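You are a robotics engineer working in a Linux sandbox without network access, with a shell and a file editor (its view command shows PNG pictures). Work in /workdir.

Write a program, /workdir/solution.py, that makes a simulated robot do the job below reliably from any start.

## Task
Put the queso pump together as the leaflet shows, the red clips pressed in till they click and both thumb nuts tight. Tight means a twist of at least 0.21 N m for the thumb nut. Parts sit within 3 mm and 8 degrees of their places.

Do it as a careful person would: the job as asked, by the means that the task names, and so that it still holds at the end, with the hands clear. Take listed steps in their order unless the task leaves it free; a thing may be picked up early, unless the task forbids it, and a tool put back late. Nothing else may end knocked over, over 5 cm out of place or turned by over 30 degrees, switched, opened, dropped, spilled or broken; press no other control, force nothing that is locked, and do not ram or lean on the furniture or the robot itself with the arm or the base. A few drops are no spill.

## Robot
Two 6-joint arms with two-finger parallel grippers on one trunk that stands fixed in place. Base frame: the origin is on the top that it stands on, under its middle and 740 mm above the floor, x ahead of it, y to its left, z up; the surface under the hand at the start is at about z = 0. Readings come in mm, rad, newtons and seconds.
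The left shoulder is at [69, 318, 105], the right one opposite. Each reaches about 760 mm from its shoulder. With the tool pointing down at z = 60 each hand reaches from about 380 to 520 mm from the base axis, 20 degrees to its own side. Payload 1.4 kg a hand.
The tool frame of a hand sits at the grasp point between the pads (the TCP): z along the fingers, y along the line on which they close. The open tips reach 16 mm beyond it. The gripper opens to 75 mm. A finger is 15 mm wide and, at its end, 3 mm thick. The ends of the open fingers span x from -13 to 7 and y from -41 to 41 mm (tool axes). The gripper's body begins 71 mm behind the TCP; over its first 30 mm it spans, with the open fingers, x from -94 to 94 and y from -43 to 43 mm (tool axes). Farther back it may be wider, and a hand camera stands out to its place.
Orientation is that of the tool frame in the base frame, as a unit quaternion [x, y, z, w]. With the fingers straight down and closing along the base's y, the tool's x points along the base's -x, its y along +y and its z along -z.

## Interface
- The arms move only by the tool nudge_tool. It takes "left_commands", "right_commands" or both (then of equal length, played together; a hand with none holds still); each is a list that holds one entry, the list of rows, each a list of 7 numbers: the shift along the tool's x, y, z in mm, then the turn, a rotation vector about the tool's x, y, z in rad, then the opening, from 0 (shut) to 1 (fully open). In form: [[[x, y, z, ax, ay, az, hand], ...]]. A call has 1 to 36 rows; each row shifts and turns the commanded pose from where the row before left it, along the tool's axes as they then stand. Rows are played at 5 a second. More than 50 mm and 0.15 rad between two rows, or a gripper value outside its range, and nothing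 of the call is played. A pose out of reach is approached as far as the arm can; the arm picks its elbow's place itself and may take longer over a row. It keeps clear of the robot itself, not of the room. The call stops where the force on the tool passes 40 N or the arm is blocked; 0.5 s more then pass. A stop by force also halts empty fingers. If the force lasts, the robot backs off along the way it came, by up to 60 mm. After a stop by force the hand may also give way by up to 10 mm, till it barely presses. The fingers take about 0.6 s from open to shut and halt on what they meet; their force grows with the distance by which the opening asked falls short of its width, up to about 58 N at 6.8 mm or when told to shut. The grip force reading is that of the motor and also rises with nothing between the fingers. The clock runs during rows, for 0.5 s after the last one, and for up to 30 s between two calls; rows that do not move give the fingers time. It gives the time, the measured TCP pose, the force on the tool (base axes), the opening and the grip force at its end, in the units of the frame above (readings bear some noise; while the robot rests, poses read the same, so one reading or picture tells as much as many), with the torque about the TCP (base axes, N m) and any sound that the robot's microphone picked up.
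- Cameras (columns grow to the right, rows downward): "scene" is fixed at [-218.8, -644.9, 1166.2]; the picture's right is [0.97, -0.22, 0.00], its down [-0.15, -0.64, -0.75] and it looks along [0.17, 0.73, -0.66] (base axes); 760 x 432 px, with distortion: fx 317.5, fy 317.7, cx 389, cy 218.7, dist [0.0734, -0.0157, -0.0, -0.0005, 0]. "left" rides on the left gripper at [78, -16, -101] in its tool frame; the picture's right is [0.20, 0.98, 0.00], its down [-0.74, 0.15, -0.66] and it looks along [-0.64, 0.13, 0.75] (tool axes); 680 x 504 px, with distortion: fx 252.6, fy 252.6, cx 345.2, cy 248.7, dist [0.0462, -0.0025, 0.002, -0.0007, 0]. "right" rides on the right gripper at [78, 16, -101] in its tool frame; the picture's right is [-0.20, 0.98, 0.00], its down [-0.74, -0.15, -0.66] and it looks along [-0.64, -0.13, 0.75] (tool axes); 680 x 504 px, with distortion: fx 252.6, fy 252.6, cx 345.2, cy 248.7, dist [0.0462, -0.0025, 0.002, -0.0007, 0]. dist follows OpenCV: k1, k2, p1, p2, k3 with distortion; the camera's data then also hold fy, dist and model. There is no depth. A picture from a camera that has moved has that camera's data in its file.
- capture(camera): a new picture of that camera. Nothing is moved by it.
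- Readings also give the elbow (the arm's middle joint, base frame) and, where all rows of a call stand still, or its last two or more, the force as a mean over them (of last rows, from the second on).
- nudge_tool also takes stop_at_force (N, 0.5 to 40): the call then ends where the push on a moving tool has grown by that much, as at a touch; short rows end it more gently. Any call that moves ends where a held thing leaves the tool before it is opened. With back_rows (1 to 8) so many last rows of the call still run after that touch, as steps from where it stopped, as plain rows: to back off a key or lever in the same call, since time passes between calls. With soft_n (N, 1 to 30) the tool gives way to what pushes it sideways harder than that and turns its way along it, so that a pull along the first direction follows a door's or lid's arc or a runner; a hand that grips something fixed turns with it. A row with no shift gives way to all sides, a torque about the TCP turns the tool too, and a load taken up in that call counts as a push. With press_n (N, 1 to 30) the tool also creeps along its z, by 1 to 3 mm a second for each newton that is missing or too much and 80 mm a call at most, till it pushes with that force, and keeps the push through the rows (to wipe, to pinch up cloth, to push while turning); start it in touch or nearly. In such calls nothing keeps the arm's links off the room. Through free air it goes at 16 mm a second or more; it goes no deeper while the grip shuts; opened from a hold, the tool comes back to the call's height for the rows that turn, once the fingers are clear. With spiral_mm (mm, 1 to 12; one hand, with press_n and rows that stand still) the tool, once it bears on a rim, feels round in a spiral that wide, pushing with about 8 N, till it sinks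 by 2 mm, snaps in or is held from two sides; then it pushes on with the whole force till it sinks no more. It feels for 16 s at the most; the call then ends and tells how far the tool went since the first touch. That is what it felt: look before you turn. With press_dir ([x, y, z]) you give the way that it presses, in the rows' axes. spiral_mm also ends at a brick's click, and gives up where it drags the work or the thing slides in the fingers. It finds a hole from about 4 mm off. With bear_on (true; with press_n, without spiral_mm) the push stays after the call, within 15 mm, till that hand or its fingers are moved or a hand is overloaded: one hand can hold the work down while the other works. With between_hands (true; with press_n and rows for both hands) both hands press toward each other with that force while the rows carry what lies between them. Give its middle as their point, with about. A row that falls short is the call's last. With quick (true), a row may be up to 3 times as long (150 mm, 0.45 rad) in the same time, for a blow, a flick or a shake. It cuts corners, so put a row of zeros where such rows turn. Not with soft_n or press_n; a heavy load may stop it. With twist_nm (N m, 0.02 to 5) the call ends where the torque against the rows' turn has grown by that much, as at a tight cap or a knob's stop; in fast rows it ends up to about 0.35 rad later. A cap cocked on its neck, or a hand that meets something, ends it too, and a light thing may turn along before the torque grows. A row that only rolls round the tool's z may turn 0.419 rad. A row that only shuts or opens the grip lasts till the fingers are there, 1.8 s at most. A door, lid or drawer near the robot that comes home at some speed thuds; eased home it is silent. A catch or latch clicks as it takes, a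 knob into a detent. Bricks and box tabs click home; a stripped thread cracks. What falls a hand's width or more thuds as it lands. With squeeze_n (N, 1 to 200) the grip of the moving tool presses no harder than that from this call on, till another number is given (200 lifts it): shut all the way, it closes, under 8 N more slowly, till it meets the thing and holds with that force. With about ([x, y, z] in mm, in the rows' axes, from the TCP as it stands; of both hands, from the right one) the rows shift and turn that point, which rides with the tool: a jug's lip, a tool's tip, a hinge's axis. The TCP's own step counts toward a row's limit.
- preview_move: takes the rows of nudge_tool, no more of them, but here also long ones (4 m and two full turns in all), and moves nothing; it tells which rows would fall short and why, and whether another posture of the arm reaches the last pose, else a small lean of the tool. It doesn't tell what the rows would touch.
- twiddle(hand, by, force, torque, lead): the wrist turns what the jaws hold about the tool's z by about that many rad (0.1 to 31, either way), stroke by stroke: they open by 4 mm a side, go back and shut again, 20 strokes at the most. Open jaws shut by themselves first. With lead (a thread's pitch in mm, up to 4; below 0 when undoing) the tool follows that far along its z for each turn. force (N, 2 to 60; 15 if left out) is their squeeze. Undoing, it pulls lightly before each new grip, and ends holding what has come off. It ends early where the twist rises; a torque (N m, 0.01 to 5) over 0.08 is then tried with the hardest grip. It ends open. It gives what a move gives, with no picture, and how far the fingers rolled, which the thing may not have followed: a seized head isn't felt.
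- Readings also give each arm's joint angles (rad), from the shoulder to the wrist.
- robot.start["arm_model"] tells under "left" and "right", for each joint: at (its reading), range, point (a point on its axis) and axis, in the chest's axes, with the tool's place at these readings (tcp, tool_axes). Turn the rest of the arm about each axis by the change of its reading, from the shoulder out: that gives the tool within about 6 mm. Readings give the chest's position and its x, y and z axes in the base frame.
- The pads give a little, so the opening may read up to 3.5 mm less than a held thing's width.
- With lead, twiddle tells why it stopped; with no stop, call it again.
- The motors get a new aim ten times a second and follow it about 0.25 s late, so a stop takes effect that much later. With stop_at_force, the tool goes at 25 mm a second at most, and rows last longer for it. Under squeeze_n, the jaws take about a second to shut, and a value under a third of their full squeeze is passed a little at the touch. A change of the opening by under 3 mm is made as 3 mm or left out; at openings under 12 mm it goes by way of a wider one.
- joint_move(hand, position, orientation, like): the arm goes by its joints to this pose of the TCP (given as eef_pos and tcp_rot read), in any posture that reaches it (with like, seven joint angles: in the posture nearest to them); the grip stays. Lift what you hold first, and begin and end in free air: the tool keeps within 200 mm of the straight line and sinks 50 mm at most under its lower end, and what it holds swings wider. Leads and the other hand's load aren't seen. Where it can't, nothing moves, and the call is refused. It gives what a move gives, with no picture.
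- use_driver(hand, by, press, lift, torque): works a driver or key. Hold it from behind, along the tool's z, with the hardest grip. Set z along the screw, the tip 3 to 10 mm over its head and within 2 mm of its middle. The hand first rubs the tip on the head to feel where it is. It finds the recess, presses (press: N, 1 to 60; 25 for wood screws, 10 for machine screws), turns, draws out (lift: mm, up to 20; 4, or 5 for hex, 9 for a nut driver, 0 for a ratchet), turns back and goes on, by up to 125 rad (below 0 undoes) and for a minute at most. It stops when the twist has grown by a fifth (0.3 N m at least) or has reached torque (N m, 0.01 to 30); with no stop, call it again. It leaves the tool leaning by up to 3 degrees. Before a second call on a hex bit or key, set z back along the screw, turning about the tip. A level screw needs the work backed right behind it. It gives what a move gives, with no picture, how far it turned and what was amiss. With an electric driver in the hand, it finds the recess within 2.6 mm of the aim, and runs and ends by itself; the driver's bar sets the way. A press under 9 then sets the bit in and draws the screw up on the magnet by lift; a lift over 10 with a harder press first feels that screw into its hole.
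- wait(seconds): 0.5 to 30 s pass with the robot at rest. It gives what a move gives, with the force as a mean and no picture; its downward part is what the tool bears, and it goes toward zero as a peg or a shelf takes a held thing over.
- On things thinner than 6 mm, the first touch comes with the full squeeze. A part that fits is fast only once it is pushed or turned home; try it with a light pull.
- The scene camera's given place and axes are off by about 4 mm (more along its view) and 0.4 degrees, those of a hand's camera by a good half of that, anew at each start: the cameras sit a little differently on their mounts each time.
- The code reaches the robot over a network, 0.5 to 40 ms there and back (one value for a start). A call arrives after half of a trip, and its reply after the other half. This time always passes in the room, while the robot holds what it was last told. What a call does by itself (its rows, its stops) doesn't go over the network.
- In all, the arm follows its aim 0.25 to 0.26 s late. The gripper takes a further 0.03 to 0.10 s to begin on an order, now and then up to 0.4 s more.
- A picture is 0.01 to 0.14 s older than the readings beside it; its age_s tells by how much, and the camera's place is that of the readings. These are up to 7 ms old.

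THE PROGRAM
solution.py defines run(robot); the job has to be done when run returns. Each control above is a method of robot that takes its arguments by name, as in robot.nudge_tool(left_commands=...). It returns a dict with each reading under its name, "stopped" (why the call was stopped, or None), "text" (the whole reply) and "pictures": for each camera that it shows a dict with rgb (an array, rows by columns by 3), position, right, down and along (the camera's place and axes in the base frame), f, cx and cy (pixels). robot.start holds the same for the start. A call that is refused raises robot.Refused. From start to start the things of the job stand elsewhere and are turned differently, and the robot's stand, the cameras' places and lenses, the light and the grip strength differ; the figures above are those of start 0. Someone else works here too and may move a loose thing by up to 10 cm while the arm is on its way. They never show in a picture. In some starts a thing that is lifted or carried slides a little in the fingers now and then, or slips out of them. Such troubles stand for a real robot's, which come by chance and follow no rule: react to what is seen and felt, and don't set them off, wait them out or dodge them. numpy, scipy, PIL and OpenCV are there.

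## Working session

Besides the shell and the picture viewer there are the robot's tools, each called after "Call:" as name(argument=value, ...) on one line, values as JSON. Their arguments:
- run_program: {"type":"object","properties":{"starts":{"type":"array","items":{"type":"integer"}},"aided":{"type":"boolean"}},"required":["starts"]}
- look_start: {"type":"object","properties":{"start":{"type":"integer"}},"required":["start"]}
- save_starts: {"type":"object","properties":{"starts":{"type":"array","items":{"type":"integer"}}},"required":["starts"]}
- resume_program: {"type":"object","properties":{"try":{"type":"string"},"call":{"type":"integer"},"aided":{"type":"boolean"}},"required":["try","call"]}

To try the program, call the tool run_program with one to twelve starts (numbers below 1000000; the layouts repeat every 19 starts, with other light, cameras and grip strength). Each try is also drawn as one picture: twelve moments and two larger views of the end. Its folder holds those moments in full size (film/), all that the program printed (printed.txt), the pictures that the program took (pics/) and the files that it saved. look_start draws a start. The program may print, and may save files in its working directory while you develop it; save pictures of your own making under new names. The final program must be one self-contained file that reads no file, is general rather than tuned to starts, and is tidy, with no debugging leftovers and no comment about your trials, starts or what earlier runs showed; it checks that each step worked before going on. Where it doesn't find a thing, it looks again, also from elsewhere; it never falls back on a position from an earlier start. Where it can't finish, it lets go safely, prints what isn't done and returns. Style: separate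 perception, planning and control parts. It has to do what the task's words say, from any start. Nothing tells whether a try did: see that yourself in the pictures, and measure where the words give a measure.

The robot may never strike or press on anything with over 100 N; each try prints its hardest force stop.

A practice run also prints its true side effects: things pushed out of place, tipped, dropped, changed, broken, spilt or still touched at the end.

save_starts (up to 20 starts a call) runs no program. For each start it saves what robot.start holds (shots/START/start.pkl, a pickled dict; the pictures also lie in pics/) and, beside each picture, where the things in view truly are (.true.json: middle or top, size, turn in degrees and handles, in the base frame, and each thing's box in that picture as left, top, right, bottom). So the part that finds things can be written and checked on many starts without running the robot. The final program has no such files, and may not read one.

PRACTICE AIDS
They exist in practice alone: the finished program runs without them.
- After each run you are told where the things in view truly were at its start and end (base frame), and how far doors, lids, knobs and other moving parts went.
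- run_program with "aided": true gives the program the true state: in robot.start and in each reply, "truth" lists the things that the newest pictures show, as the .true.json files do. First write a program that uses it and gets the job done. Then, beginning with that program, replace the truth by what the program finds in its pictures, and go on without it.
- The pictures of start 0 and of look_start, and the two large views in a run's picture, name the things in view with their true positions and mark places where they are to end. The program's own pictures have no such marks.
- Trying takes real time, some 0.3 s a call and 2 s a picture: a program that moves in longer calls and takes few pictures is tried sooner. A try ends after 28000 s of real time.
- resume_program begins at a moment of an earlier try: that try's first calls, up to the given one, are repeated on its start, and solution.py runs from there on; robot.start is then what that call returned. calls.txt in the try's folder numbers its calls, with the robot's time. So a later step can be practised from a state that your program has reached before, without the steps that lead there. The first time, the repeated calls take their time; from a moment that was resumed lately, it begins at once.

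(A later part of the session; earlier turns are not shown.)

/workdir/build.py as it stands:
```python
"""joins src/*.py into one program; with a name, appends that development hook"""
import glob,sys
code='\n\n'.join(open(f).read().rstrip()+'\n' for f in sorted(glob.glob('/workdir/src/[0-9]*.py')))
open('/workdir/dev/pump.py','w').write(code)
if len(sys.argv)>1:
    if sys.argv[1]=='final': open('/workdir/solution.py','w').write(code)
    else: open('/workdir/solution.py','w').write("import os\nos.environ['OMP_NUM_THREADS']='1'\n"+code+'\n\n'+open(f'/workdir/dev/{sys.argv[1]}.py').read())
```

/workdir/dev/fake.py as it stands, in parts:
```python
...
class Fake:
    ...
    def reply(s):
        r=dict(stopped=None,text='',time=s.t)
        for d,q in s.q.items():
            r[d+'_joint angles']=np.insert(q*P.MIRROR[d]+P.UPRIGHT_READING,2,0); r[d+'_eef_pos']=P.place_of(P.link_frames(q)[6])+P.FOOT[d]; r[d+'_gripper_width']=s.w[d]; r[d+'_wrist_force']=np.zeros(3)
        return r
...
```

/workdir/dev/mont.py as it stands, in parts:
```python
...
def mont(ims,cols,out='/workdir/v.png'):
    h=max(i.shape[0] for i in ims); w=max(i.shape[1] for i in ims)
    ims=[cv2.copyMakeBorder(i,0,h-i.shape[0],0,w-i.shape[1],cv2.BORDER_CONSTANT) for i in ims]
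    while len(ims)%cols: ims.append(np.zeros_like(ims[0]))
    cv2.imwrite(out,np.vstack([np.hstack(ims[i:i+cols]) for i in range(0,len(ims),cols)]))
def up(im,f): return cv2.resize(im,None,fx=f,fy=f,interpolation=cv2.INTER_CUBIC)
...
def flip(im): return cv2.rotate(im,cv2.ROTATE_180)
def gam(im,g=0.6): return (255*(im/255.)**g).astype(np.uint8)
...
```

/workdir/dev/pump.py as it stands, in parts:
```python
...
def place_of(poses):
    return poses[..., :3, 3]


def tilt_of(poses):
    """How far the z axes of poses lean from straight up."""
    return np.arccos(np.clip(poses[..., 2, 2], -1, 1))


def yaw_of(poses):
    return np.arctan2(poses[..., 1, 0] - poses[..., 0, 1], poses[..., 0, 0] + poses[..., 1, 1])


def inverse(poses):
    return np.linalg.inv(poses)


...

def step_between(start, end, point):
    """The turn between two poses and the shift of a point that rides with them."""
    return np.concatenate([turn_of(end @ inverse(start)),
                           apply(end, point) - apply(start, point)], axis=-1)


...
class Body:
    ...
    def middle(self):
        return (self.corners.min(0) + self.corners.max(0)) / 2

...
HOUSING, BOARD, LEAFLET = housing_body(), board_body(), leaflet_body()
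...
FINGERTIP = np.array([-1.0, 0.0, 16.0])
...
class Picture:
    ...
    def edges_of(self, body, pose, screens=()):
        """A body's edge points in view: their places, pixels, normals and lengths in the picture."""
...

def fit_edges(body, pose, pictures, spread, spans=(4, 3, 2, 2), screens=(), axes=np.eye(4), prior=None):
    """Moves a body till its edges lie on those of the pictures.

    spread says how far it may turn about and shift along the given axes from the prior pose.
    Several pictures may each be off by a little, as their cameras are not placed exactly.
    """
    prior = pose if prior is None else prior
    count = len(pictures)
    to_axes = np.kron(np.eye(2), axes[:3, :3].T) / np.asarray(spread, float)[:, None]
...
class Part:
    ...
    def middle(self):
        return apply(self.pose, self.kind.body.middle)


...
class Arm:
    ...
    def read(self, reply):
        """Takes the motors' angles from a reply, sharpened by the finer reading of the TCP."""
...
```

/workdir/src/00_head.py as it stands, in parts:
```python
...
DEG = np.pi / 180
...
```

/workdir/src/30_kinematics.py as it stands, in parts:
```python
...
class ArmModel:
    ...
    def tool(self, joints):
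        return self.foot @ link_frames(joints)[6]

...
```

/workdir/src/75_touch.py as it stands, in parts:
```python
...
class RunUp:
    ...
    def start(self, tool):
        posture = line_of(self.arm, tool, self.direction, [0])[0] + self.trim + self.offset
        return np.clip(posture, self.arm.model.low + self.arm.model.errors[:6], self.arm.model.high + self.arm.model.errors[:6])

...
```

```bash
cd /workdir && cat > dev/hook.py <<'E'
"""development: logging, overlays and checkpoints around the program whose globals are G"""
import sys,os,pickle,time,traceback,io,json
import numpy as np,cv2
from rec import Rec
from mont import gam,up,flip
np.set_printoptions(precision=2,suppress=True,linewidth=200)
class Dev:
    def __init__(s,G,robot,record=True):
        s.G=G; s.robot=Rec(robot,record); s.out=sys.stdout; s.log=open('log.txt','w',buffering=1); s.n=0; s.t0=time.time(); s.notes=[]; s.job=None
        os.makedirs('ov',exist_ok=True)
        def pr(*a):
            m=' '.join(map(str,a)); s.notes.append(f'[{s.robot.n}] '+m); s.say('!!',m)
        G['print']=pr
        s.patch()
    def say(s,*a): print(f'[{s.robot.n} {s.robot.time:.0f}s]',*a,file=s.log)
    def overlay(s,tag,pic,items,margin=25):
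        im=gam(np.ascontiguousarray(pic.rgb[:,:,::-1]),.7); U=[pic.edges_of(b,T)[1] for b,T in items]; A=np.vstack(U[:1]+[np.zeros((0,2))])
        if not len(A): A=np.array([[0,0],pic.size])
        c=(A.min(0)+A.max(0))/2; h=(A.max(0)-A.min(0)).max()/2+margin; lo=np.maximum(c-h,0).astype(int); hi=(c+h).astype(int); im=im[lo[1]:hi[1],lo[0]:hi[0]]
        f=400/max(im.shape[:2]); im=up(im,f)
        for u,col in zip(U,((0,255,0),(255,0,255),(0,255,255),(255,255,0))):
            for a,b in (u-lo+.5)*f-.5: cv2.circle(im,(int(a*16),int(b*16)),11,col,-1,cv2.LINE_AA,4)
        im=flip(im); s.n+=1; cv2.putText(im,f'{s.n} {tag}',(4,14),0,.5,(0,255,255)); cv2.imwrite(f'ov/{s.n:03d}.jpg',im); return f'ov{s.n}'
    def wrap(s,name,after,owner=None):
        fn=getattr(s.G[owner],name) if owner else s.G[name]
        def w(*a,**k):
            r=fn(*a,**k)
            try: after(r,*a,**k)
            except Exception: s.say('hook error',traceback.format_exc())
            return r
        setattr(s.G[owner],name,w) if owner else s.G.__setitem__(name,w)
    def patch(s):
        G=s.G; g=type('g',(),G); DEG=G['DEG']
        def st(a,b,p): 
            d=G['step_between'](a,b,p); return f'{d[3:].round(1)} {(d[:3]/DEG).round(1)}deg'
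        s.st=st
        s.wrap('fit_edges',lambda r,*a,**k: s.__dict__.setdefault('fits',[]).append(r) or s.fits.__delitem__(slice(0,-12)))
        sup=lambda n=1:' '.join(f'{f.support:.2f}/{f.length:.0f}' for f in s.fits[-n:])
        s.sup=sup
        exec(open('/workdir/dev/watch.py').read(),dict(G,G=G,s=s,st=st,sup=sup))
    # checkpoints
    def named(s):
        G=s.G; d={k:v for k,v in G.items() if isinstance(v,(G['Kind'],G['Body']))}
        d.update({k+'.body':v.body for k,v in list(d.items()) if isinstance(v,G['Kind'])}); d['robot']=s.robot
        d.update({'class '+k:v for k,v in G.items() if isinstance(v,type) and v.__module__==G['Kind'].__module__}); return d
    def save(s,obj,tag):
        ids={id(v):k for k,v in s.named().items()}
        class Pk(pickle.Pickler):
            def persistent_id(p,o): return ids.get(id(o))
            def reducer_override(p,o):
                if type(o).__name__ in CL and not isinstance(o,type): return (_new,(type(o),),o.__dict__)
                return NotImplemented
        CL={k[6:] for k in s.named() if k.startswith('class ')}
        with open(f'ck_{s.robot.n:04d}_{tag}.pkl','wb') as f: Pk(f).dump(obj)
    def load(s,path):
        names=s.named()
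        class Un(pickle.Unpickler):
            def persistent_load(p,k): return names[k]
        s.robot.n=int(os.path.basename(path).split('_')[1])
        return Un(open(path,'rb')).load()
    def guard(s,fn):
        try: fn()
        except Exception: s.notes.append(traceback.format_exc()[-900:]); s.say(traceback.format_exc())
        print(f'sim {s.robot.time:.0f}s real {time.time()-s.t0:.0f}s cpu {time.process_time():.0f}s calls {s.robot.n}; '+' | '.join(s.notes)[:1500],file=s.out)
def _new(c): return c.__new__(c)
E
cat > dev/rec.py <<'E'
"""development: records every call and reply"""
import pickle,time,os
class Rec:
    def __init__(s,robot,record=True):
        s.r=robot; s.start=robot.start; s.Refused=robot.Refused; s.f=open('rec.pkl' if record else os.devnull,'wb'); pickle.dump(('start',{},robot.start),s.f); s.n=0; s.time=robot.start.get('time',0); s.truth=[]; s.last=None
    def __getattr__(s,name):
        fn=getattr(s.r,name)
        def call(**kw):
            s.n+=1
            try: r=fn(**kw)
            except s.Refused as e:
                pickle.dump((name,kw,('refused',str(e))),s.f); s.f.flush(); raise
            s.time=r.get('time',s.time); s.truth=r.get('truth') or s.truth; s.last=r
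            pickle.dump((name,kw,r),s.f); s.f.flush(); return r
        return call
def load(path):
    out=[]
    with open(path,'rb') as f:
        while True:
            try: out.append(pickle.load(f))
            except EOFError: return out
E
cat > dev/watch.py <<'E'
# what the development hook logs
def name(k): return k.name
def on_follow_part(r,part,pictures,site): s.say(' follow_part',part.kind.name,r,sup(2),part.middle.round(1),f'tilt {tilt_of(part.pose)/DEG:.0f}',s.overlay('part',pictures[-1],[(part.kind.body,part.pose)]))
s.wrap('follow_part',on_follow_part)
def on_first(r,reach,kind,pic): s.say(' first_held',sup(),st(inverse(reach.grasp.pose),inverse(r.pose),kind.body.middle),f'w {pic.opening:.1f}',s.overlay('first',pic,[(kind.body,pic.tool@inverse(r.pose))]))
s.wrap('first_held',on_first)
def on_held(r,kind,grasp,pic): s.say(' follow_held',sup(2),r and st(inverse(grasp.pose),inverse(r.pose),kind.body.middle),f'w {pic.opening:.1f}',s.overlay('held',pic,[(kind.body,pic.tool@inverse((r or grasp).pose)),(HOUSING,s.job.site.housing)],45))
s.wrap('follow_held',on_held)
s.wrap('follow_housing',lambda r,pic,site,held=(): s.say('  housing',sup(),st(site.housing,r,70*Z)))
s.wrap('land',lambda r,*a: s.say(' land miss',r.round(1)))
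def on_seat(r,kind,seat,pictures,site): s.say(' at seat',kind.name,sup(),st(seat,r.pose,kind.body.middle),[s.overlay('seat',p,[(kind.body,r.pose)]) for p in pictures])
s.wrap('fit_at_seat',on_seat)
def reach_text(r): return f'{r.side} cost {r.cost:.1f} seat {r.seat} w {r.grasp.width:.0f}/{r.opening:.0f} at {place_of(r.tool).round()} lean {180-tilt_of(r.tool)/DEG:.0f}'
s.wrap('choose',lambda r,*a: s.say('choose',r[0].kind.name,reach_text(r[1])),'Job')
s.wrap('places',lambda r,*a: s.say('places',len(r),r and reach_text(r[0])),'Planner')
def on_run(r,self,tool,*a,**k): s.say('  run',a,'tip miss',st(tool,self.arm.tool,FINGERTIP),'F',self.arm.force)
for n in ('to','down'): s.wrap(n,on_run,'RunUp')
s.wrap('wiggle',lambda r,self,*a: s.say('  wiggle',a,place_of(self.arm.tool).round(1),'F',self.arm.force),'RunUp')
def on_send(r,self,rows,**k):
    extra={a:b for a,b in self.reply.items() if 'sound' in a or 'hear' in a}
    if r or extra: s.say('  reply',r,extra)
s.wrap('send',on_send,'Arm')
s.wrap('fill_a_seat',lambda r,self,kind: (s.say('DONE',kind.name),s.save(self,kind.name)),'Job')
s.wrap('pick',lambda r,self,kind: s.save(self,'picked_'+kind.name),'Job')
def on_job(r,self,*a):
    s.job=self; s.save(self,'survey')
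    s.say('housing',place_of(self.site.housing).round(1),f'{yaw_of(self.site.housing)/DEG:.1f}','parts',[(p.kind.name,p.middle.round().tolist()) for p in self.site.parts])
s.wrap('__init__',on_job,'Job')
E
cat > dev/h_job.py <<'E'
import sys; sys.path.insert(0,'/workdir/dev')
import hook
real_run=run
def run(robot):
    dev=hook.Dev(globals(),robot); dev.guard(lambda: real_run(dev.robot))
E
cat >> src/75_touch.py <<'E'


def press_home(job, reach, run_up, tool):
    raise SystemError('clip')


def screw_on(job, reach, run_up, tool):
    raise SystemError('nut')
E
python3 build.py h_job && python3 -c "import solution"
```

```text
(no output)
```

Call:
run_program(starts=[8,6], aided=true)

```text
start 8: the program ran to its end; ended at 116 s after 66 calls; force stops 0; side effects: queso bush is still touched; picture: runs/010_start8/film.png
truly, at the start (base frame, mm): pump housing middle [325.0, 350.0, 70.0], turned -90.0 degrees; bronze bush middle [303.0, 564.0, 17.0], turned 114.0 degrees; black rotor middle [157.0, 682.0, 26.0], turned -167.0 degrees; white roller middle [380.0, 463.0, 22.0], turned -158.0 degrees; white roller middle [234.0, 527.0, 22.0], turned 3.0 degrees; white roller middle [154.0, 62.0, 10.0], turned 160.0 degrees; white roller middle [258.0, 68.0, 22.0], turned -73.0 degrees; blue retainer middle [287.0, 661.0, 22.0], turned -142.0 degrees; pump tube middle [421.0, 572.0, 19.0], turned 0.0 degrees; clear cover middle [411.0, 135.0, 35.0], turned -90.0 degrees; red tube clip middle [169.0, 372.0, 18.0], turned -179.0 degrees; red tube clip middle [226.0, 135.0, 29.0], turned -90.0 degrees; thumb nut middle [276.0, 150.0, 21.0], turned 59.0 degrees; thumb nut middle [462.0, 265.0, 21.0], turned 178.0 degrees; loose red shirt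 middle [272.0, -147.0, 44.0], its own corners (two of the hem, then the upper outer ends) [[177.0, -157.0, 5.0], [282.0, -128.0, 2.0], [192.0, -277.0, 12.0], [202.0, -88.0, 1.0]], the middle of its top edge [383.0, -180.0, 5.0], 12% lying open; brown prep board middle [436.0, 350.0, 6.0], turned -90.0 degrees
truly, at the end (base frame, mm): pump housing middle [325.0, 350.0, 70.0], turned -90.0 degrees; bronze bush middle [287.0, 486.0, 34.0], turned 129.0 degrees; black rotor middle [157.0, 682.0, 26.0], turned -167.0 degrees; white roller middle [380.0, 463.0, 22.0], turned -158.0 degrees; white roller middle [234.0, 527.0, 22.0], turned 3.0 degrees; white roller middle [154.0, 62.0, 10.0], turned 160.0 degrees; white roller middle [258.0, 68.0, 22.0], turned -73.0 degrees; blue retainer middle [287.0, 661.0, 22.0], turned -142.0 degrees; pump tube middle [421.0, 572.0, 19.0], turned 0.0 degrees; clear cover middle [411.0, 135.0, 35.0], turned -90.0 degrees; red tube clip middle [169.0, 372.0, 18.0], turned -179.0 degrees; red tube clip middle [226.0, 135.0, 29.0], turned -90.0 degrees; thumb nut middle [276.0, 150.0, 21.0], turned 59.0 degrees; thumb nut middle [462.0, 265.0, 21.0], turned 178.0 degrees; brown prep board middle [436.0, 350.0, 6.0], turned -90.0 degrees; loose red shirt middle [272.0, -147.0, 44.0], its own corners (two of the hem, then the upper outer ends) [[177.0, -157.0, 5.0], [282.0, -128.0, 2.0], [192.0, -277.0, 12.0], [202.0, -88.0, 1.0]], the middle of its top edge [383.0, -180.0, 5.0], 12% lying open
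sim 111s real 127s cpu 30s calls 66; [38] bush: it is not where it was | [56] bush: there is no place to take it to | [57] bush: there is no place to take it to | [58] bush: there is no place to take it to | [59] bush: there is no place to take it to | [60] bush: there is no place to take it to | [61] bush: there is no place to take it to | [62] bush: there is no place to take it to | [63] bush: there is no place to take it to | [64] bush: there is no place to take it to | [65] bush: there is no place to take it to | [66] bush: there is no place to take it to | [66] not done: the bush could not be put in

start 6: the program ran to its end; ended at 726 s after 437 calls; force stops 0; side effects: queso clip1 is still touched; picture: runs/010_start6/film.png
truly, at the start (base frame, mm): pump housing middle [303.0, 352.0, 70.0], turned -176.0 degrees; bronze bush middle [176.0, 614.0, 17.0], turned -18.0 degrees; black rotor middle [282.0, 496.0, 29.0], turned 72.0 degrees; white roller middle [175.0, 527.0, 22.0], turned 174.0 degrees; white roller middle [285.0, 646.0, 22.0], turned -143.0 degrees; white roller middle [194.0, 66.0, 22.0], turned 164.0 degrees; white roller middle [193.0, 140.0, 22.0], turned -36.0 degrees; blue retainer middle [207.0, 684.0, 21.0], turned 43.0 degrees; pump tube middle [421.0, 572.0, 19.0], turned 0.0 degrees; clear cover middle [362.0, 51.0, 35.0], turned -85.0 degrees; red tube clip middle [129.0, 423.0, 6.0], turned -130.0 degrees; red tube clip middle [262.0, 76.0, 18.0], turned -95.0 degrees; thumb nut middle [271.0, 174.0, 21.0], turned -74.0 degrees; thumb nut middle [440.0, 262.0, 21.0], turned 64.0 degrees; brown prep board middle [436.0, 350.0, 6.0], turned -90.0 degrees; queso pump leaflet middle [603.0, 350.0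, 145.0], turned -90.0 degrees
truly, at the end (base frame, mm): pump housing middle [303.0, 352.0, 70.0], turned -176.0 degrees; black rotor middle [304.0, 341.0, 78.0], turned 7.0 degrees; white roller middle [287.0, 354.0, 77.0], turned 80.0 degrees; white roller middle [290.0, 325.0, 77.0], turned -153.0 degrees; white roller middle [316.0, 358.0, 77.0], turned -82.0 degrees; blue retainer middle [304.0, 341.0, 97.0], turned 5.0 degrees; pump tube middle [302.0, 377.0, 77.0], turned -175.0 degrees; clear cover middle [362.0, 51.0, 35.0], turned -85.0 degrees; red tube clip middle [129.0, 423.0, 6.0], turned -130.0 degrees; red tube clip middle [337.0, 422.0, 88.0], turned 5.0 degrees; thumb nut middle [271.0, 174.0, 21.0], turned -74.0 degrees; thumb nut middle [440.0, 262.0, 21.0], turned 64.0 degrees; brown prep board middle [436.0, 350.0, 6.0], turned -90.0 degrees; loose red shirt middle [272.0, -147.0, 44.0], its own corners (two of the hem, then the upper outer ends) [[177.0, -157.0, 5.0], [282.0, -128.0, 2.0], [192.0, -277.0, 12.0], [202.0, -88.0, 1.0]], the middle of its top edge [383.0, -180.0, 5.0], 12% lying open; queso pump leaflet middle [603.0, 350.0, 145.0], turned -90.0 degrees; green prep board middle [432.0, 410.0, -324.0], turned -90.0 degrees
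sim 726s real 966s cpu 45s calls 437; [72] bush: it lies 2.7 mm and 3 degrees from its seat | [109] bush: it lies 2.9 mm and 3 degrees from its seat |  "/workdir/dev/hook.py", line 62, in guard
    try: fn()
         ~~^^
  File "solution.py", line 2391, in <lambda>
    dev=hook.Dev(globals(),robot); dev.guard(lambda: real_run(dev.robot))
                                                     ~~~~~~~~^^^^^^^^^^^
  File "solution.py", line 2381, in run
    job.assemble()
    ~~~~~~~~~~~~^^
  File "solution.py", line 2171, in assemble
    self.fill_a_seat(kind)
    ~~~~~~~~~~~~~~~~^^^^^^
  File "/workdir/dev/hook.py", line 27, in w
    r=fn(*a,**k)
  File "solution.py", line 2179, in fill_a_seat
    self.deliver()
    ~~~~~~~~~~~~^^
  File "solution.py", line 2285, in deliver
    self.put_in(reach)
    ~~~~~~~~~~~^^^^^^^
  File "solution.py", line 2349, in put_in
    press_home(self, reach, run_up, tool)
    ~~~~~~~~~~^^^^^^^^^^^^^^^^^^^^^^^^^^^
  File "solution.py", line 2002, in press_home
    raise SystemError('clip')
SystemError: clip
```

```bash
cd /workdir && head -40 runs/010_start8/log.txt | cut -c1-220; echo; sed -n 1,75p runs/010_start6/log.txt | cut -c1-170; ls runs/010_start6; head -5 runs/010_start6/calls.txt | cut -c1-200
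```

```text
[36 62s] housing [348.7 341.   12.1] -1.2 parts [('tube', [438.0, 562.0, 20.0]), ('cover', [419.0, 124.0, 36.0]), ('retainer', [307.0, 655.0, 22.0]), ('rotor', [177.0, 677.0, 26.0]), ('bush', [319.0, 555.0, 17.0]), ('cli
[36 62s] choose bush left cost 2.5 seat 0 w 35/47 at [318. 556.  30.] lean 0
[38 87s]  follow_part bush False 0.03/321 0.03/320 [319.1 555.1  16.8] tilt 0 ov1
[38 87s] !! bush: it is not where it was
[44 94s] choose bush left cost 2.5 seat 0 w 35/49 at [298. 479.  32.] lean 10
[46 98s]  follow_part bush True 0.88/335 0.85/334 [300.5 478.6  18.5] tilt 0 ov2
[46 98s] choose bush left cost 1.9 seat 0 w 35/49 at [300. 478.  32.] lean 0
[52 108s]  land miss [ 0.1 -0.4 -1. ]
[54 110s]  first_held 0.85/335 [-1.3 -0.4 -2.2] [ 0.3 -0.6  0. ]deg w 35.0 ov3
[56 111s]  follow_held 0.86/333 0.88/336 [ 0.1 -0.  -0.1] [ 0.  -0.4 -0. ]deg w 35.0 ov4
[56 111s] places 0 []
[56 111s] !! bush: there is no place to take it to
[57 111s]  follow_held 0.87/330 0.88/334 [ 0.1 -0.  -0.1] [-0.1 -0.3 -0. ]deg w 35.0 ov5
[57 111s] places 0 []
[57 111s] !! bush: there is no place to take it to
[58 111s]  follow_held 0.87/331 0.88/331 [ 0. -0. -0.] [-0.1 -0.2 -0. ]deg w 35.0 ov6
[58 111s] places 0 []
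[58 111s] !! bush: there is no place to take it to
[59 111s]  follow_held 0.88/331 0.88/333 [-0.1  0.   0.1] [-0.1 -0.1 -0. ]deg w 35.0 ov7
[59 111s] places 0 []
[59 111s] !! bush: there is no place to take it to
[60 111s]  follow_held 0.88/331 0.88/336 [-0.  0.  0.] [-0.  -0.1 -0. ]deg w 35.0 ov8
[60 111s] places 0 []
[60 111s] !! bush: there is no place to take it to
[61 111s]  follow_held 0.88/331 0.88/333 [-0.  0.  0.] [-0.  -0.1 -0. ]deg w 35.0 ov9
[61 111s] places 0 []
[61 111s] !! bush: there is no place to take it to
[62 111s]  follow_held 0.88/331 0.88/333 [-0. -0.  0.] [-0. -0. -0.]deg w 35.0 ov10
[62 111s] places 0 []
[62 111s] !! bush: there is no place to take it to
[63 111s]  follow_held 0.88/331 0.88/333 [-0.  0.  0.] [-0.  0. -0.]deg w 35.0 ov11
[63 111s] places 0 []
[63 111s] !! bush: there is no place to take it to
[64 111s]  follow_held 0.88/330 0.88/333 [-0.  0.  0.] [-0.1  0.  -0. ]deg w 35.0 ov12
[64 111s] places 0 []
[64 111s] !! bush: there is no place to take it to
[65 111s]  follow_held 0.88/337 0.88/336 [-0.  0.  0.] [-0. -0. -0.]deg w 35.0 ov13
[65 111s] places 0 []
[65 111s] !! bush: there is no place to take it to
[66 111s]  follow_held 0.88/333 0.88/334 [ 0. -0. -0.] [-0.1  0.  -0. ]deg w 35.0 ov14

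[39 63s] housing [291.7 341.   12.1] -85.7 parts [('tube', [408.0, 572.0, 19.0]), ('cover', [349.0, 51.0, 36.0]), ('retainer', [195.0, 686.0, 18.0]), ('rotor', [270.0, 49
[39 63s] choose bush left cost 2.4 seat 0 w 35/47 at [165. 613.  30.] lean 0
[41 81s]  follow_part bush True 0.80/333 0.75/333 [164.2 614.1  17.9] tilt 0 ov1
[41 81s] choose bush left cost 1.6 seat 0 w 35/49 at [165. 614.  31.] lean 0
[43 85s]  land miss [-0.4  1.   1.1]
[45 87s]  first_held 0.82/336 [ 0.5 -0.3 -0.1] [-0.2  1.7  0. ]deg w 34.6 ov2
[47 88s]  follow_held 0.80/339 0.81/339 [ 0.1 -0.1 -0. ] [-0.1  0.2  0. ]deg w 34.6 ov3
[47 88s] places 14 left cost 1.4 seat 0 w 35/42 at [291. 341.  70.] lean 2
[50 98s]   run () tip miss [-0.5  1.3 -0.6] [ 0.1  0.  -0.3]deg F [ 0.6 -0.8  0.9]
[51 98s]  follow_held 0.76/338 0.85/338 [-0.3  0.   0.6] [ 0.8 -3.1 -0. ]deg w 34.6 ov4
[51 98s]   housing 0.88/2120 [-0.1  0.4 -0.2] [-0.  0.  0.]deg
[53 102s]   run () tip miss [ 1.2 -1.8  0. ] [-0.1 -0.1 -0. ]deg F [-0.7  0.2  0.4]
[54 102s]  follow_held 0.85/338 0.85/335 [-0. -0.  0.] [ 0.1 -0.2  0. ]deg w 34.6 ov5
[54 102s]   housing 0.88/2105 [-0.1  0.1  0.2] [0.  0.1 0. ]deg
[56 107s]   run () tip miss [-0.1  1.6  0.2] [0.3 0.2 0.3]deg F [ 0.  -0.3  0.1]
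[57 107s]  follow_held 0.85/338 0.85/339 [ 0. -0. -0.] [ 0.  -0.1 -0. ]deg w 34.6 ov6
[57 107s]   housing 0.88/2050 [-0.4  0.1  0.1] [0.  0.1 0.1]deg
[59 111s]   run () tip miss [-0.3 -0.7 -0.2] [-0.5 -0.1 -0.2]deg F [ 1.4 -0.6  0.7]
[60 111s]  follow_held 0.85/338 0.86/338 [-0. -0.  0.] [ 0.1 -0.1  0. ]deg w 34.6 ov7
[60 111s]   housing 0.88/2071 [-0.3  0.1  0.1] [-0.1  0.  -0. ]deg
[62 115s]   run () tip miss [0.3 0.5 0.3] [ 0.4 -0.3  0.1]deg F [-0.4 -1.1 -0.2]
[63 115s]  follow_held 0.84/338 0.85/338 [-0.  0.  0.] [-0.  0. -0.]deg w 34.6 ov8
[63 115s]   housing 0.88/2073 [-0.2 -0.1 -0. ] [ 0.   0.1 -0. ]deg
[65 120s]   run (11.5,) tip miss [ -0.4  -0.4 -12.2] [-0.2  0.3 -0. ]deg F [ 1.6 -0.9 -0.3]
[66 123s]   run (54.8,) tip miss [  0.2   0.1 -51.4] [-0.3  0.3  0.2]deg F [2.  0.  4.7]
[72 133s]   housing 0.89/2646 [-0.3  0.5  0.5] [-0.1 -0.  -0.1]deg
[72 133s]   housing 0.88/2644 [-0.1  0.1  0.5] [ 0.  -0.1  0. ]deg
[72 133s]  at seat bush 0.92/614 [ 0.1 -0.5  2.7] [ 0.6 -2.5 -0.4]deg ['ov9', 'ov10']
[72 133s] !! bush: it lies 2.7 mm and 3 degrees from its seat
[72 133s] choose bush left cost 2.9 seat 0 w 35/42 at [288. 339.  72.] lean 13
[78 142s]  follow_part bush True 0.92/614 0.90/908 [291.6 340.4  59.2] tilt 3 ov11
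[78 142s] choose bush left cost 2.9 seat 0 w 35/42 at [288. 338.  72.] lean 13
[80 146s]  land miss [0.8 0.9 0.8]
[82 148s]  first_held 0.63/334 [ 2.1 -0.3  1.3] [-1.1  0.5 -0.3]deg w 34.6 ov12
[84 150s]  follow_held 0.67/331 0.72/327 [0.1 0.1 0.1] [-0.1  0.4  0. ]deg w 34.6 ov13
[84 150s] places 16 left cost 1.4 seat 0 w 35/42 at [290. 341.  71.] lean 11
[87 154s]   run () tip miss [-0.2  1.4 -0.8] [ 0.1  0.3 -0. ]deg F [ 1.7 -0.4 -0.3]
[88 154s]  follow_held 0.83/330 0.84/332 [-0.3 -0.   0. ] [ 0.1 -0.  -0. ]deg w 34.6 ov14
[88 154s]   housing 0.87/2362 [0.1 0.5 0.5] [-0.  -0.2  0.1]deg
[90 158s]   run () tip miss [-1.  -0.8 -0.1] [-0.4  0.1 -0.2]deg F [1.6 0.  0.8]
[91 158s]  follow_held 0.83/332 0.84/331 [-0.3  0.   0.2] [ 0.1  0.2 -0. ]deg w 34.6 ov15
[91 158s]   housing 0.86/2327 [-0.2  0.5  0.5] [-0.1 -0.1  0. ]deg
[93 162s]   run () tip miss [1.1 0.  0.8] [0.4 0.1 0.1]deg F [ 2.8 -0.4  0.2]
[94 162s]  follow_held 0.87/331 0.86/330 [-0.1  0.   0.2] [ 0.  -0.1 -0. ]deg w 34.6 ov16
[94 162s]   housing 0.86/2349 [0.  0.1 0.5] [-0.1 -0.1 -0. ]deg
[96 166s]   run () tip miss [-0.3  1.3 -0.7] [ 0.1 -0.3  0.3]deg F [ 2.3  0.  -0.1]
[97 166s]  follow_held 0.85/331 0.85/331 [-0.1  0.   0. ] [ 0.   0.1 -0. ]deg w 34.6 ov17
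[97 166s]   housing 0.88/2339 [0.  0.9 0.5] [ 0.  -0.1  0.1]deg
[99 170s]   run () tip miss [-0.5 -0.8 -0.5] [-0.1  0.4 -0.4]deg F [ 1.6 -0.6  0.9]
[100 170s]  follow_held 0.83/330 0.84/331 [ 0.  -0.  -0.1] [-0.   0.3  0. ]deg w 34.6 ov18
[100 170s]   housing 0.87/2336 [0.1 0.7 0.6] [ 0.  -0.2  0.1]deg
[102 175s]   run (11.5,) tip miss [ -0.9   0.5 -11.3] [-0.2 -0.1  0.1]deg F [ 0.1 -0.4  0.2]
[103 178s]   run (54.8,) tip miss [ -0.4   0.3 -52.7] [-0.4 -0.5  0. ]deg F [ 0.1 -0.2  3.2]
[109 188s]   housing 0.89/2642 [-0.1  0.8  0.1] [-0.1  0.  -0. ]deg
[109 188s]   housing 0.88/2649 [ 0.1 -0.1  0.3] [ 0.  -0.1 -0. ]deg
[109 188s]  at seat bush 0.91/618 [ 0.1 -0.5  2.9] [ 0.7 -2.8 -0.3]deg ['ov19', 'ov20']
[109 188s] !! bush: it lies 2.9 mm and 3 degrees from its seat
[109 188s] choose bush left cost 2.9 seat 0 w 35/42 at [288. 339.  72.] lean 13
[115 197s]  follow_part bush True 0.91/618 0.91/913 [291.7 340.7  59.2] tilt 3 ov21
[115 197s] choose bush left cost 2.8 seat 0 w 35/42 at [288. 339.  72.] lean 13
[117 201s]  land miss [-0.2  1.5 -0.1]
[119 203s]  first_held 0.63/312 [ 1.6 -0.3  1. ] [-0.1  0.8  0. ]deg w 33.8 ov22
[121 205s]  follow_held 0.72/308 0.73/306 [-0.3  0.2  0.2] [ 0.2  0.7 -0. ]deg w 33.8 ov23
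[121 205s] places 16 left cost 1.4 seat 0 w 35/42 at [289. 341.  71.] lean 12
[124 210s]   run () tip miss [-0.5  1.  -0.6] [0.2 0.2 0.1]deg F [1.9 0.1 1.2]
[125 210s]  follow_held 0.89/307 0.89/304 [-0.3 -0.1  0.1] [-0.1  0.4  0. ]deg w 33.8 ov24
[125 210s]   housing 0.87/2562 [-0.2  0.3  0.5] [-0.  -0.1  0.1]deg
[127 214s]   run () tip miss [ 1.1 -0.4  0.1] [-0.   0.1 -0.2]deg F [ 1.  -0.3  0.1]
[128 214s]  follow_held 0.89/304 0.89/304 [-0.   0.1  0. ] [-0.2  0.2  0. ]deg w 33.8 ov25
[128 214s]   housing 0.86/2581 [0.  0.1 0.4] [-0.1 -0.1  0. ]deg
[130 218s]   run () tip miss [-1.2  0.  -0.7] [ 0.1  0.2 -0.1]deg F [1.2 0.8 0.2]
[131 218s]  follow_held 0.90/304 0.90/304 [-0. -0.  0.] [-0. -0.  0.]deg w 33.8 ov26
[131 218s]   housing 0.87/2543 [-0.1 -0.1  0.5] [-0.  -0.  -0.1]deg
[133 222s]   run () tip miss [ 0.4  0.6 -0.1] [ 0.  -0.1  0.1]deg F [ 2.  -0.3 -0.7]
[134 222s]  follow_held 0.89/303 0.90/303 [-0.1 -0.   0.1] [ 0.   0.1 -0. ]deg w 33.8 ov27
calls.txt
ck_0039_survey.pkl
ck_0046_picked_bush.pkl
ck_0083_picked_bush.pkl
ck_0120_picked_bush.pkl
ck_0146_bush.pkl
ck_0158_picked_rotor.pkl
ck_0175_rotor.pkl
ck_0184_picked_roller.pkl
ck_0212_roller.pkl
ck_0219_picked_roller.pkl
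ck_0248_roller.pkl
ck_0259_picked_roller.pkl
ck_0286_roller.pkl
ck_0293_picked_roller.pkl
ck_0318_roller.pkl
ck_0333_picked_retainer.pkl
ck_0356_retainer.pkl
ck_0363_picked_tube.pkl
ck_0390_tube.pkl
ck_0401_picked_clip.pkl
ck_0417_picked_clip.pkl
film
film.png
log.txt
ov
pics
printed.txt
rec.pkl
solution.py
1 2.1 s nudge_tool
2 2.9 s joint_move
3 4.0 s nudge_tool
4 9.8 s nudge_tool
5 9.8 s capture
```

```bash
cd /workdir && sed -n '76,$p' runs/010_start6/log.txt | grep -v 'run ()' | grep -v '  housing' | awk '/follow_held/{c++; if(c>2) next} /choose/{c=0} {print}' | cut -c1-140 | head -120
```

```text
[137 226s]  follow_held 0.89/303 0.90/303 [ 0.  0. -0.] [ 0.  0. -0.]deg w 33.8 ov28
[139 231s]   run (11.5,) tip miss [ -0.8  -0.2 -10.7] [-0.3 -0.2 -0. ]deg F [1.7 0.  0.2]
[140 234s]   run (54.8,) tip miss [  0.3   0.3 -52.8] [-0.2 -0.3  0. ]deg F [ 0.1 -1.6  2.9]
[146 244s]  at seat bush 0.95/627 [0.5 0.1 2.2] [ 1.3  0.8 -0.7]deg ['ov29', 'ov30']
[146 244s] DONE bush
[146 244s] choose rotor left cost 0.7 seat 0 w 48/62 at [271. 494.  44.] lean 10
[149 255s]  follow_part rotor True 0.80/851 0.79/849 [269.8 495.6  28.3] tilt 0 ov31
[149 255s] choose rotor left cost 0.4 seat 0 w 48/62 at [271. 493.  44.] lean 10
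[155 265s]  land miss [ 0.6 -0.3 -0.1]
[157 267s]  first_held 0.72/891 [-0.6 -0.  -0.3] [ 0.2 -0.3  1.4]deg w 46.8 ov32
[159 268s]  follow_held 0.66/889 0.66/888 [-0.   0.   0.1] [ 0.1  0.1 -0. ]deg w 46.8 ov33
[159 268s] places 2 left cost 0.2 seat 0 w 48/62 at [290. 338.  92.] lean 10
[163 276s]  follow_held 0.73/889 0.73/889 [-0.1  0.  -0.1] [-0.   0.  -0.2]deg w 46.8 ov34
[168 285s]   run (11.5,) tip miss [  0.2  -0.6 -11.1] [ 0.2 -0.2 -0.1]deg F [ 0.2 -0.2 -0.6]
[169 288s]   run (45.8,) tip miss [  0.4  -1.  -43.6] [ 0.1 -0.3 -0.5]deg F [1.1 0.1 3.6]
[175 296s]  at seat rotor 0.68/1771 [ 0.4 -0.2 -0.4] [-0.4 -0.1 -0.8]deg ['ov36', 'ov37']
[175 296s] DONE rotor
[176 296s] choose roller left cost 0.7 seat 0 w 19/33 at [180.  67.  35.] lean 10
[178 302s]  follow_part roller True 0.83/202 0.80/203 [182.5  64.   21.1] tilt 0 ov38
[179 302s] choose roller left cost 0.4 seat 0 w 19/33 at [181.  67.  34.] lean 10
[181 306s]  land miss [-0.9 -0.8 -0.5]
[183 308s]  first_held 0.82/135 [-1.3  0.5  0.4] [ 0.4 -1.  -0.1]deg w 17.6 ov39
[185 309s]  follow_held 0.84/135 0.83/135 [-0.  -0.   0.1] [-0.1 -0.1  0. ]deg w 17.6 ov40
[185 309s] places 13 left cost 0.2 seat 2 w 19/33 at [304. 353.  90.] lean 9
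[189 318s]  follow_held 0.79/135 0.80/135 [0.1 0.1 0.1] [-0.1  0.   0. ]deg w 17.6 ov41
[203 340s]   run (11.5,) tip miss [ 1.8 -0.7 -7. ] [ 0.2 -0.3 -0.1]deg F [ 1.8 -0.2  8. ]
[204 344s]   wiggle (3,) [306.2 352.  115.4] F [ 0.3 -0.2  4.1]
[205 348s]   wiggle (5,) [304.2 354.3 110. ] F [-2.5  0.2  0.1]
[206 350s]   run (34.5,) tip miss [  2.5  -0.8 -34.7] [ 0.7 -0.5  0.3]deg F [-2.1 -0.2  1.2]
[212 359s]  at seat roller 0.86/301 [ 0.4 -0.7 -1.4] [ 0.1 -0.3  0.2]deg ['ov46', 'ov47']
[212 359s] DONE roller
[212 359s] choose roller left cost 0.7 seat 0 w 19/33 at [162. 525.  34.] lean 10
[214 363s]  follow_part roller True 0.90/199 0.83/202 [163.3 529.7  19. ] tilt 1 ov48
[214 363s] choose roller left cost 0.5 seat 0 w 19/33 at [162. 527.  32.] lean 11
[216 367s]  land miss [-0.5  0.7 -0.5]
[218 368s]  first_held 0.87/131 [-1.7  0.5 -1.9] [-0.6 -0.3 -0.1]deg w 17.6 ov49
[220 370s]  follow_held 0.77/131 0.73/128 [ 0. -0.  0.] [ 0.  -0.2 -0. ]deg w 17.6 ov50
[220 370s] places 6 left cost 1.4 seat 3 w 19/26 at [272. 357.  87.] lean 10
[225 378s]  follow_held 0.41/130 0.68/148 [ 4.2 -0.7 -3.8] [ 2.1  2.3 -0.4]deg w 17.3 ov51
[239 400s]   run (11.5,) tip miss [-0.9  1.  -5.7] [0.5 0.1 0. ]deg F [0.8 0.8 9.3]
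[240 404s]   wiggle (3,) [273.8 354.5 108.8] F [ 0.6  0.5 -0.7]
[241 406s]   run (34.5,) tip miss [ -0.6  -2.6 -29.3] [-0.5 -0.3  0.2]deg F [-0.3  0.5  6.9]
[242 411s]   wiggle (3,) [273.3 354.2  90.2] F [-1.6  1.5  4.3]
[248 420s]  at seat roller 0.68/355 [-1.1 -1.  -1.1] [ 1.4  0.2 -0.2]deg ['ov56', 'ov57']
[248 420s] DONE roller
[249 420s] choose roller left cost 0.7 seat 0 w 19/33 at [180. 140.  34.] lean 0
[251 425s]  follow_part roller True 0.89/194 0.84/197 [180.8 138.4  21. ] tilt 0 ov58
[252 425s] choose roller left cost 0.4 seat 0 w 19/33 at [180. 139.  35.] lean 0
[256 432s]  land miss [1.9 0.7 0.8]
[258 433s]  first_held 0.80/141 [-0.7  0.4  0.1] [ 0.  -0.9  0. ]deg w 17.6 ov59
[260 435s]  follow_held 0.82/141 0.83/142 [-0.1 -0.   0.1] [ 0.1 -0.1  0. ]deg w 17.6 ov60
[260 435s] places 3 left cost 0.7 seat 1 w 19/31 at [306. 327.  90.] lean 1
[264 441s]  follow_held 0.88/141 0.88/142 [ 0.1  0.  -0.1] [-0.2  0.1 -0. ]deg w 17.6 ov61
[278 465s]   run (11.5,) tip miss [ 0.6 -0.4 -9.5] [ 0.  -0.4 -0. ]deg F [-0.9 -0.5  1.2]
[279 467s]   run (34.5,) tip miss [  0.1  -1.6 -33.8] [-0.2 -0.2 -0. ]deg F [ 0.7 -0.8  1.7]
[286 476s]  at seat roller 0.86/315 [-0.8 -0.7 -1.6] [-0.6 -1.1 -0.8]deg ['ov66', 'ov67']
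[286 476s] DONE roller
[286 476s] choose roller left cost 3.1 seat 0 w 19/33 at [269. 642.  36.] lean 20
[288 482s]  follow_part roller True 0.91/207 0.83/210 [274.  648.8  19.1] tilt 1 ov68
[288 482s] choose roller left cost 2.8 seat 0 w 19/33 at [270. 644.  33.] lean 21
[290 486s]  land miss [-0.9 -0.1 -0.7]
[292 488s]  first_held 0.75/134 [-2.3  0.5 -0.6] [-0.4  0.  -0. ]deg w 18.0 ov69
[294 489s]  follow_held 0.71/134 0.72/135 [ 0.  -0.1  0. ] [-0.1  0.1  0. ]deg w 18.0 ov70
[294 489s] places 5 left cost 1.2 seat 0 w 19/31 at [275. 317.  89.] lean 20
[299 496s]  follow_held 0.77/134 0.77/135 [ 0.2  0.  -0.1] [-0.   0.1  0. ]deg w 18.0 ov71
[307 509s]   run (11.5,) tip miss [ 0.7 -0.  -6.4] [-0.  -1.1  0.4]deg F [ 0.8 -1.   5.8]
[308 513s]   wiggle (3,) [277.6 318.4 115.1] F [-0.4  0.5  3.4]
[309 518s]   wiggle (5,) [278.3 319.3 114.9] F [-3.  -0.1  3.4]
[310 522s]   wiggle (7,) [274.9 320.9 108.5] F [-1.3  2.6 -1.3]
[311 524s]   run (34.5,) tip miss [  1.5   3.3 -34.3] [ 1.  -0.4  0.6]deg F [0.7 0.4 2.1]
[318 533s]  at seat roller 0.90/380 [-0.4  1.8 -0.1] [ 0.2 -0.2  0.3]deg ['ov74', 'ov75']
[318 533s] DONE roller
[318 533s] choose retainer left cost 2.9 seat 0 w 23/37 at [192. 687.  34.] lean 14
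[324 542s]  follow_part retainer True 0.90/380 0.74/2646 [194.5 685.9  20.6] tilt 24 ov76
[324 542s] choose retainer left cost 1.7 seat 0 w 23/37 at [193. 688.  37.] lean 7
[326 545s]  follow_part retainer True 0.74/2646 0.74/3358 [194.6 685.8  20.7] tilt 24 ov77
[326 545s] choose retainer left cost 1.3 seat 0 w 23/37 at [193. 688.  37.] lean 7
[330 551s]  land miss [ 0.9 -0.6 -0.8]
[332 553s]  first_held 0.72/709 [ 0.6  0.1 -0.6] [0.3 0.3 0.4]deg w 22.0 ov78
[334 555s]  follow_held 0.72/706 0.72/705 [-0.1 -0.   0.1] [-0.1 -0.   0.1]deg w 22.0 ov79
[334 555s] places 2 left cost 0.7 seat 0 w 23/37 at [288. 338. 112.] lean 20
[338 562s]  follow_held 0.70/711 0.70/715 [ 0.2 -0.1 -0.3] [ 0.1 -0.1  0. ]deg w 22.0 ov80
[349 578s]   run (11.5,) tip miss [ -0.5   0.1 -11.4] [ 0.1 -0.2 -0.2]deg F [ 1.4 -0.9  0.7]
[350 580s]   run (20.799999999999997,) tip miss [ -0.   -0.  -17.5] [ 0.2 -0.6 -0.2]deg F [1.7 0.4 4.3]
[356 588s]  at seat retainer 0.74/2100 [ 0.1 -0.5  0.4] [ 0.2 -0.1  1. ]deg ['ov84', 'ov85']
[356 588s] DONE retainer
[356 588s] choose tube left cost 0.8 seat 0 w 14/28 at [368. 495.  31.] lean 0
[358 591s]  follow_part tube True 0.94/631 0.94/631 [408.7 571.8  19.1] tilt 0 ov86
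[358 591s] choose tube left cost 0.5 seat 0 w 14/28 at [369. 495.  31.] lean 0
[360 594s]  land miss [-1.5 -0.1  1.1]
[362 596s]  first_held 0.91/475 [-0.5 -0.3 -0. ] [-0.2  0.2  0.2]deg w 13.0 ov87
[364 598s]  follow_held 0.88/480 0.87/480 [-0.2 -0.2  0.1] [-0.2 -0.1 -0. ]deg w 13.0 ov88
[364 598s] places 1 left cost 0.3 seat 0 w 14/28 at [323. 457.  88.] lean 0
[369 610s]  follow_held 0.50/475 0.49/500 [-1.2  0.2  3. ] [-0.4  2.6 -0.1]deg w 12.6 ov89
[383 633s]   run (11.5,) tip miss [ -0.8   0.8 -10.3] [-0.1 -0.   0.2]deg F [-0.7  0.1  0.5]
[384 635s]   run (21.5,) tip miss [  0.5   1.4 -17.7] [-0.  -0.2  0.1]deg F [ 1.5 -0.3  5.9]
[390 644s]  at seat tube 0.74/1838 [ 0.1  0.6 -0.5] [ 0.1 -0.   1.1]deg ['ov94', 'ov95']
[390 644s] DONE tube
[390 644s] choose clip left cost 7.6 seat 0 w 32/44 at [232.  75.  29.] lean 40
[392 650s]  follow_part clip True 0.86/348 0.79/346 [251.6  74.1  17.6] tilt 91 ov96
[392 650s] choose clip left cost 7.4 seat 0 w 32/44 at [232.  76.  30.] lean 41
[398 661s]  land miss [-2.2 -1.2 -0.8]
[400 662s]  first_held 0.79/186 [-3.6  0.4  0.8] [-1.   0.6 -1.2]deg w 31.3 ov97
[402 664s]  follow_held 0.86/185 0.88/180 [-0.4  0.1  0.1] [-0.2 -0.1  0.1]deg w 31.3 ov98
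[402 664s] places 23 left cost 4.7 seat None w 32/46 at [194. 560.  51.] lean 50
[405 675s]  follow_held 0.94/185 0.94/184 [0.1 0.1 0.3] [-0.   0.3 -0. ]deg w 31.0 ov99
[408 680s] choose clip left cost 0.7 seat 0 w 12/26 at [201. 556.  46.] lean 10
[410 686s]  follow_part clip True 0.84/290 0.79/295 [202.1 559.1  27.4] tilt 0 ov100
[410 686s] choose clip left cost 0.4 seat 0 w 12/26 at [202. 556.  49.] lean 10
[414 693s]  land miss [-0.8 -0.3  0.5]
[416 694s]  first_held 0.81/196 [-1.4  0.   1.5] [ 0.1 -0.9 -0.5]deg w 11.2 ov101
[418 696s]  follow_held 0.80/196 0.80/192 [-0.1  0.   0.1] [-0.1 -0.1 -0.1]deg w 11.2 ov102
[418 696s] places 2 left cost 0.2 seat 0 w 12/26 at [322. 420. 109.] lean 9
[422 703s]  follow_held 0.87/194 0.87/198 [ 0.1 -0.  -0.3] [0.3 0.4 0.1]deg w 11.2 ov103
[436 724s]   run (11.5,) tip miss [  1.3  -0.2 -11.9] [ 0.2 -0.2 -0.2]deg F [ 2.5  1.3 -0.3]
[437 726s]   run (21.5,) tip miss [  0.7   0.  -19.8] [-0.  -0.3  0. ]deg F [ 2.  -0.5  2.9]
[437 726s] Traceback (most recent call last):
  File "/workdir/dev/hook.py", line 62, in guard
    try: fn()
         ~~^^
```

```bash
cd /workdir && cat > dev/ov.py <<'E'
import sys,glob,cv2; sys.path.insert(0,'/workdir/dev')
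from mont import mont
d=glob.glob('/workdir/runs/'+sys.argv[1])[0]
ims=[cv2.imread(f'{d}/ov/{int(i):03d}.jpg') for i in sys.argv[2:]]
mont(ims,min(4,len(ims)) if len(ims)!=6 else 3)
E
python3 dev/ov.py 010_start6 9 10 8 30 51 56 89 103; head -5 runs/010_start6/film -c 0 2>/dev/null; grep -n "nudge_tool" runs/010_start6/calls.txt | wc -l
```

```text
299
```

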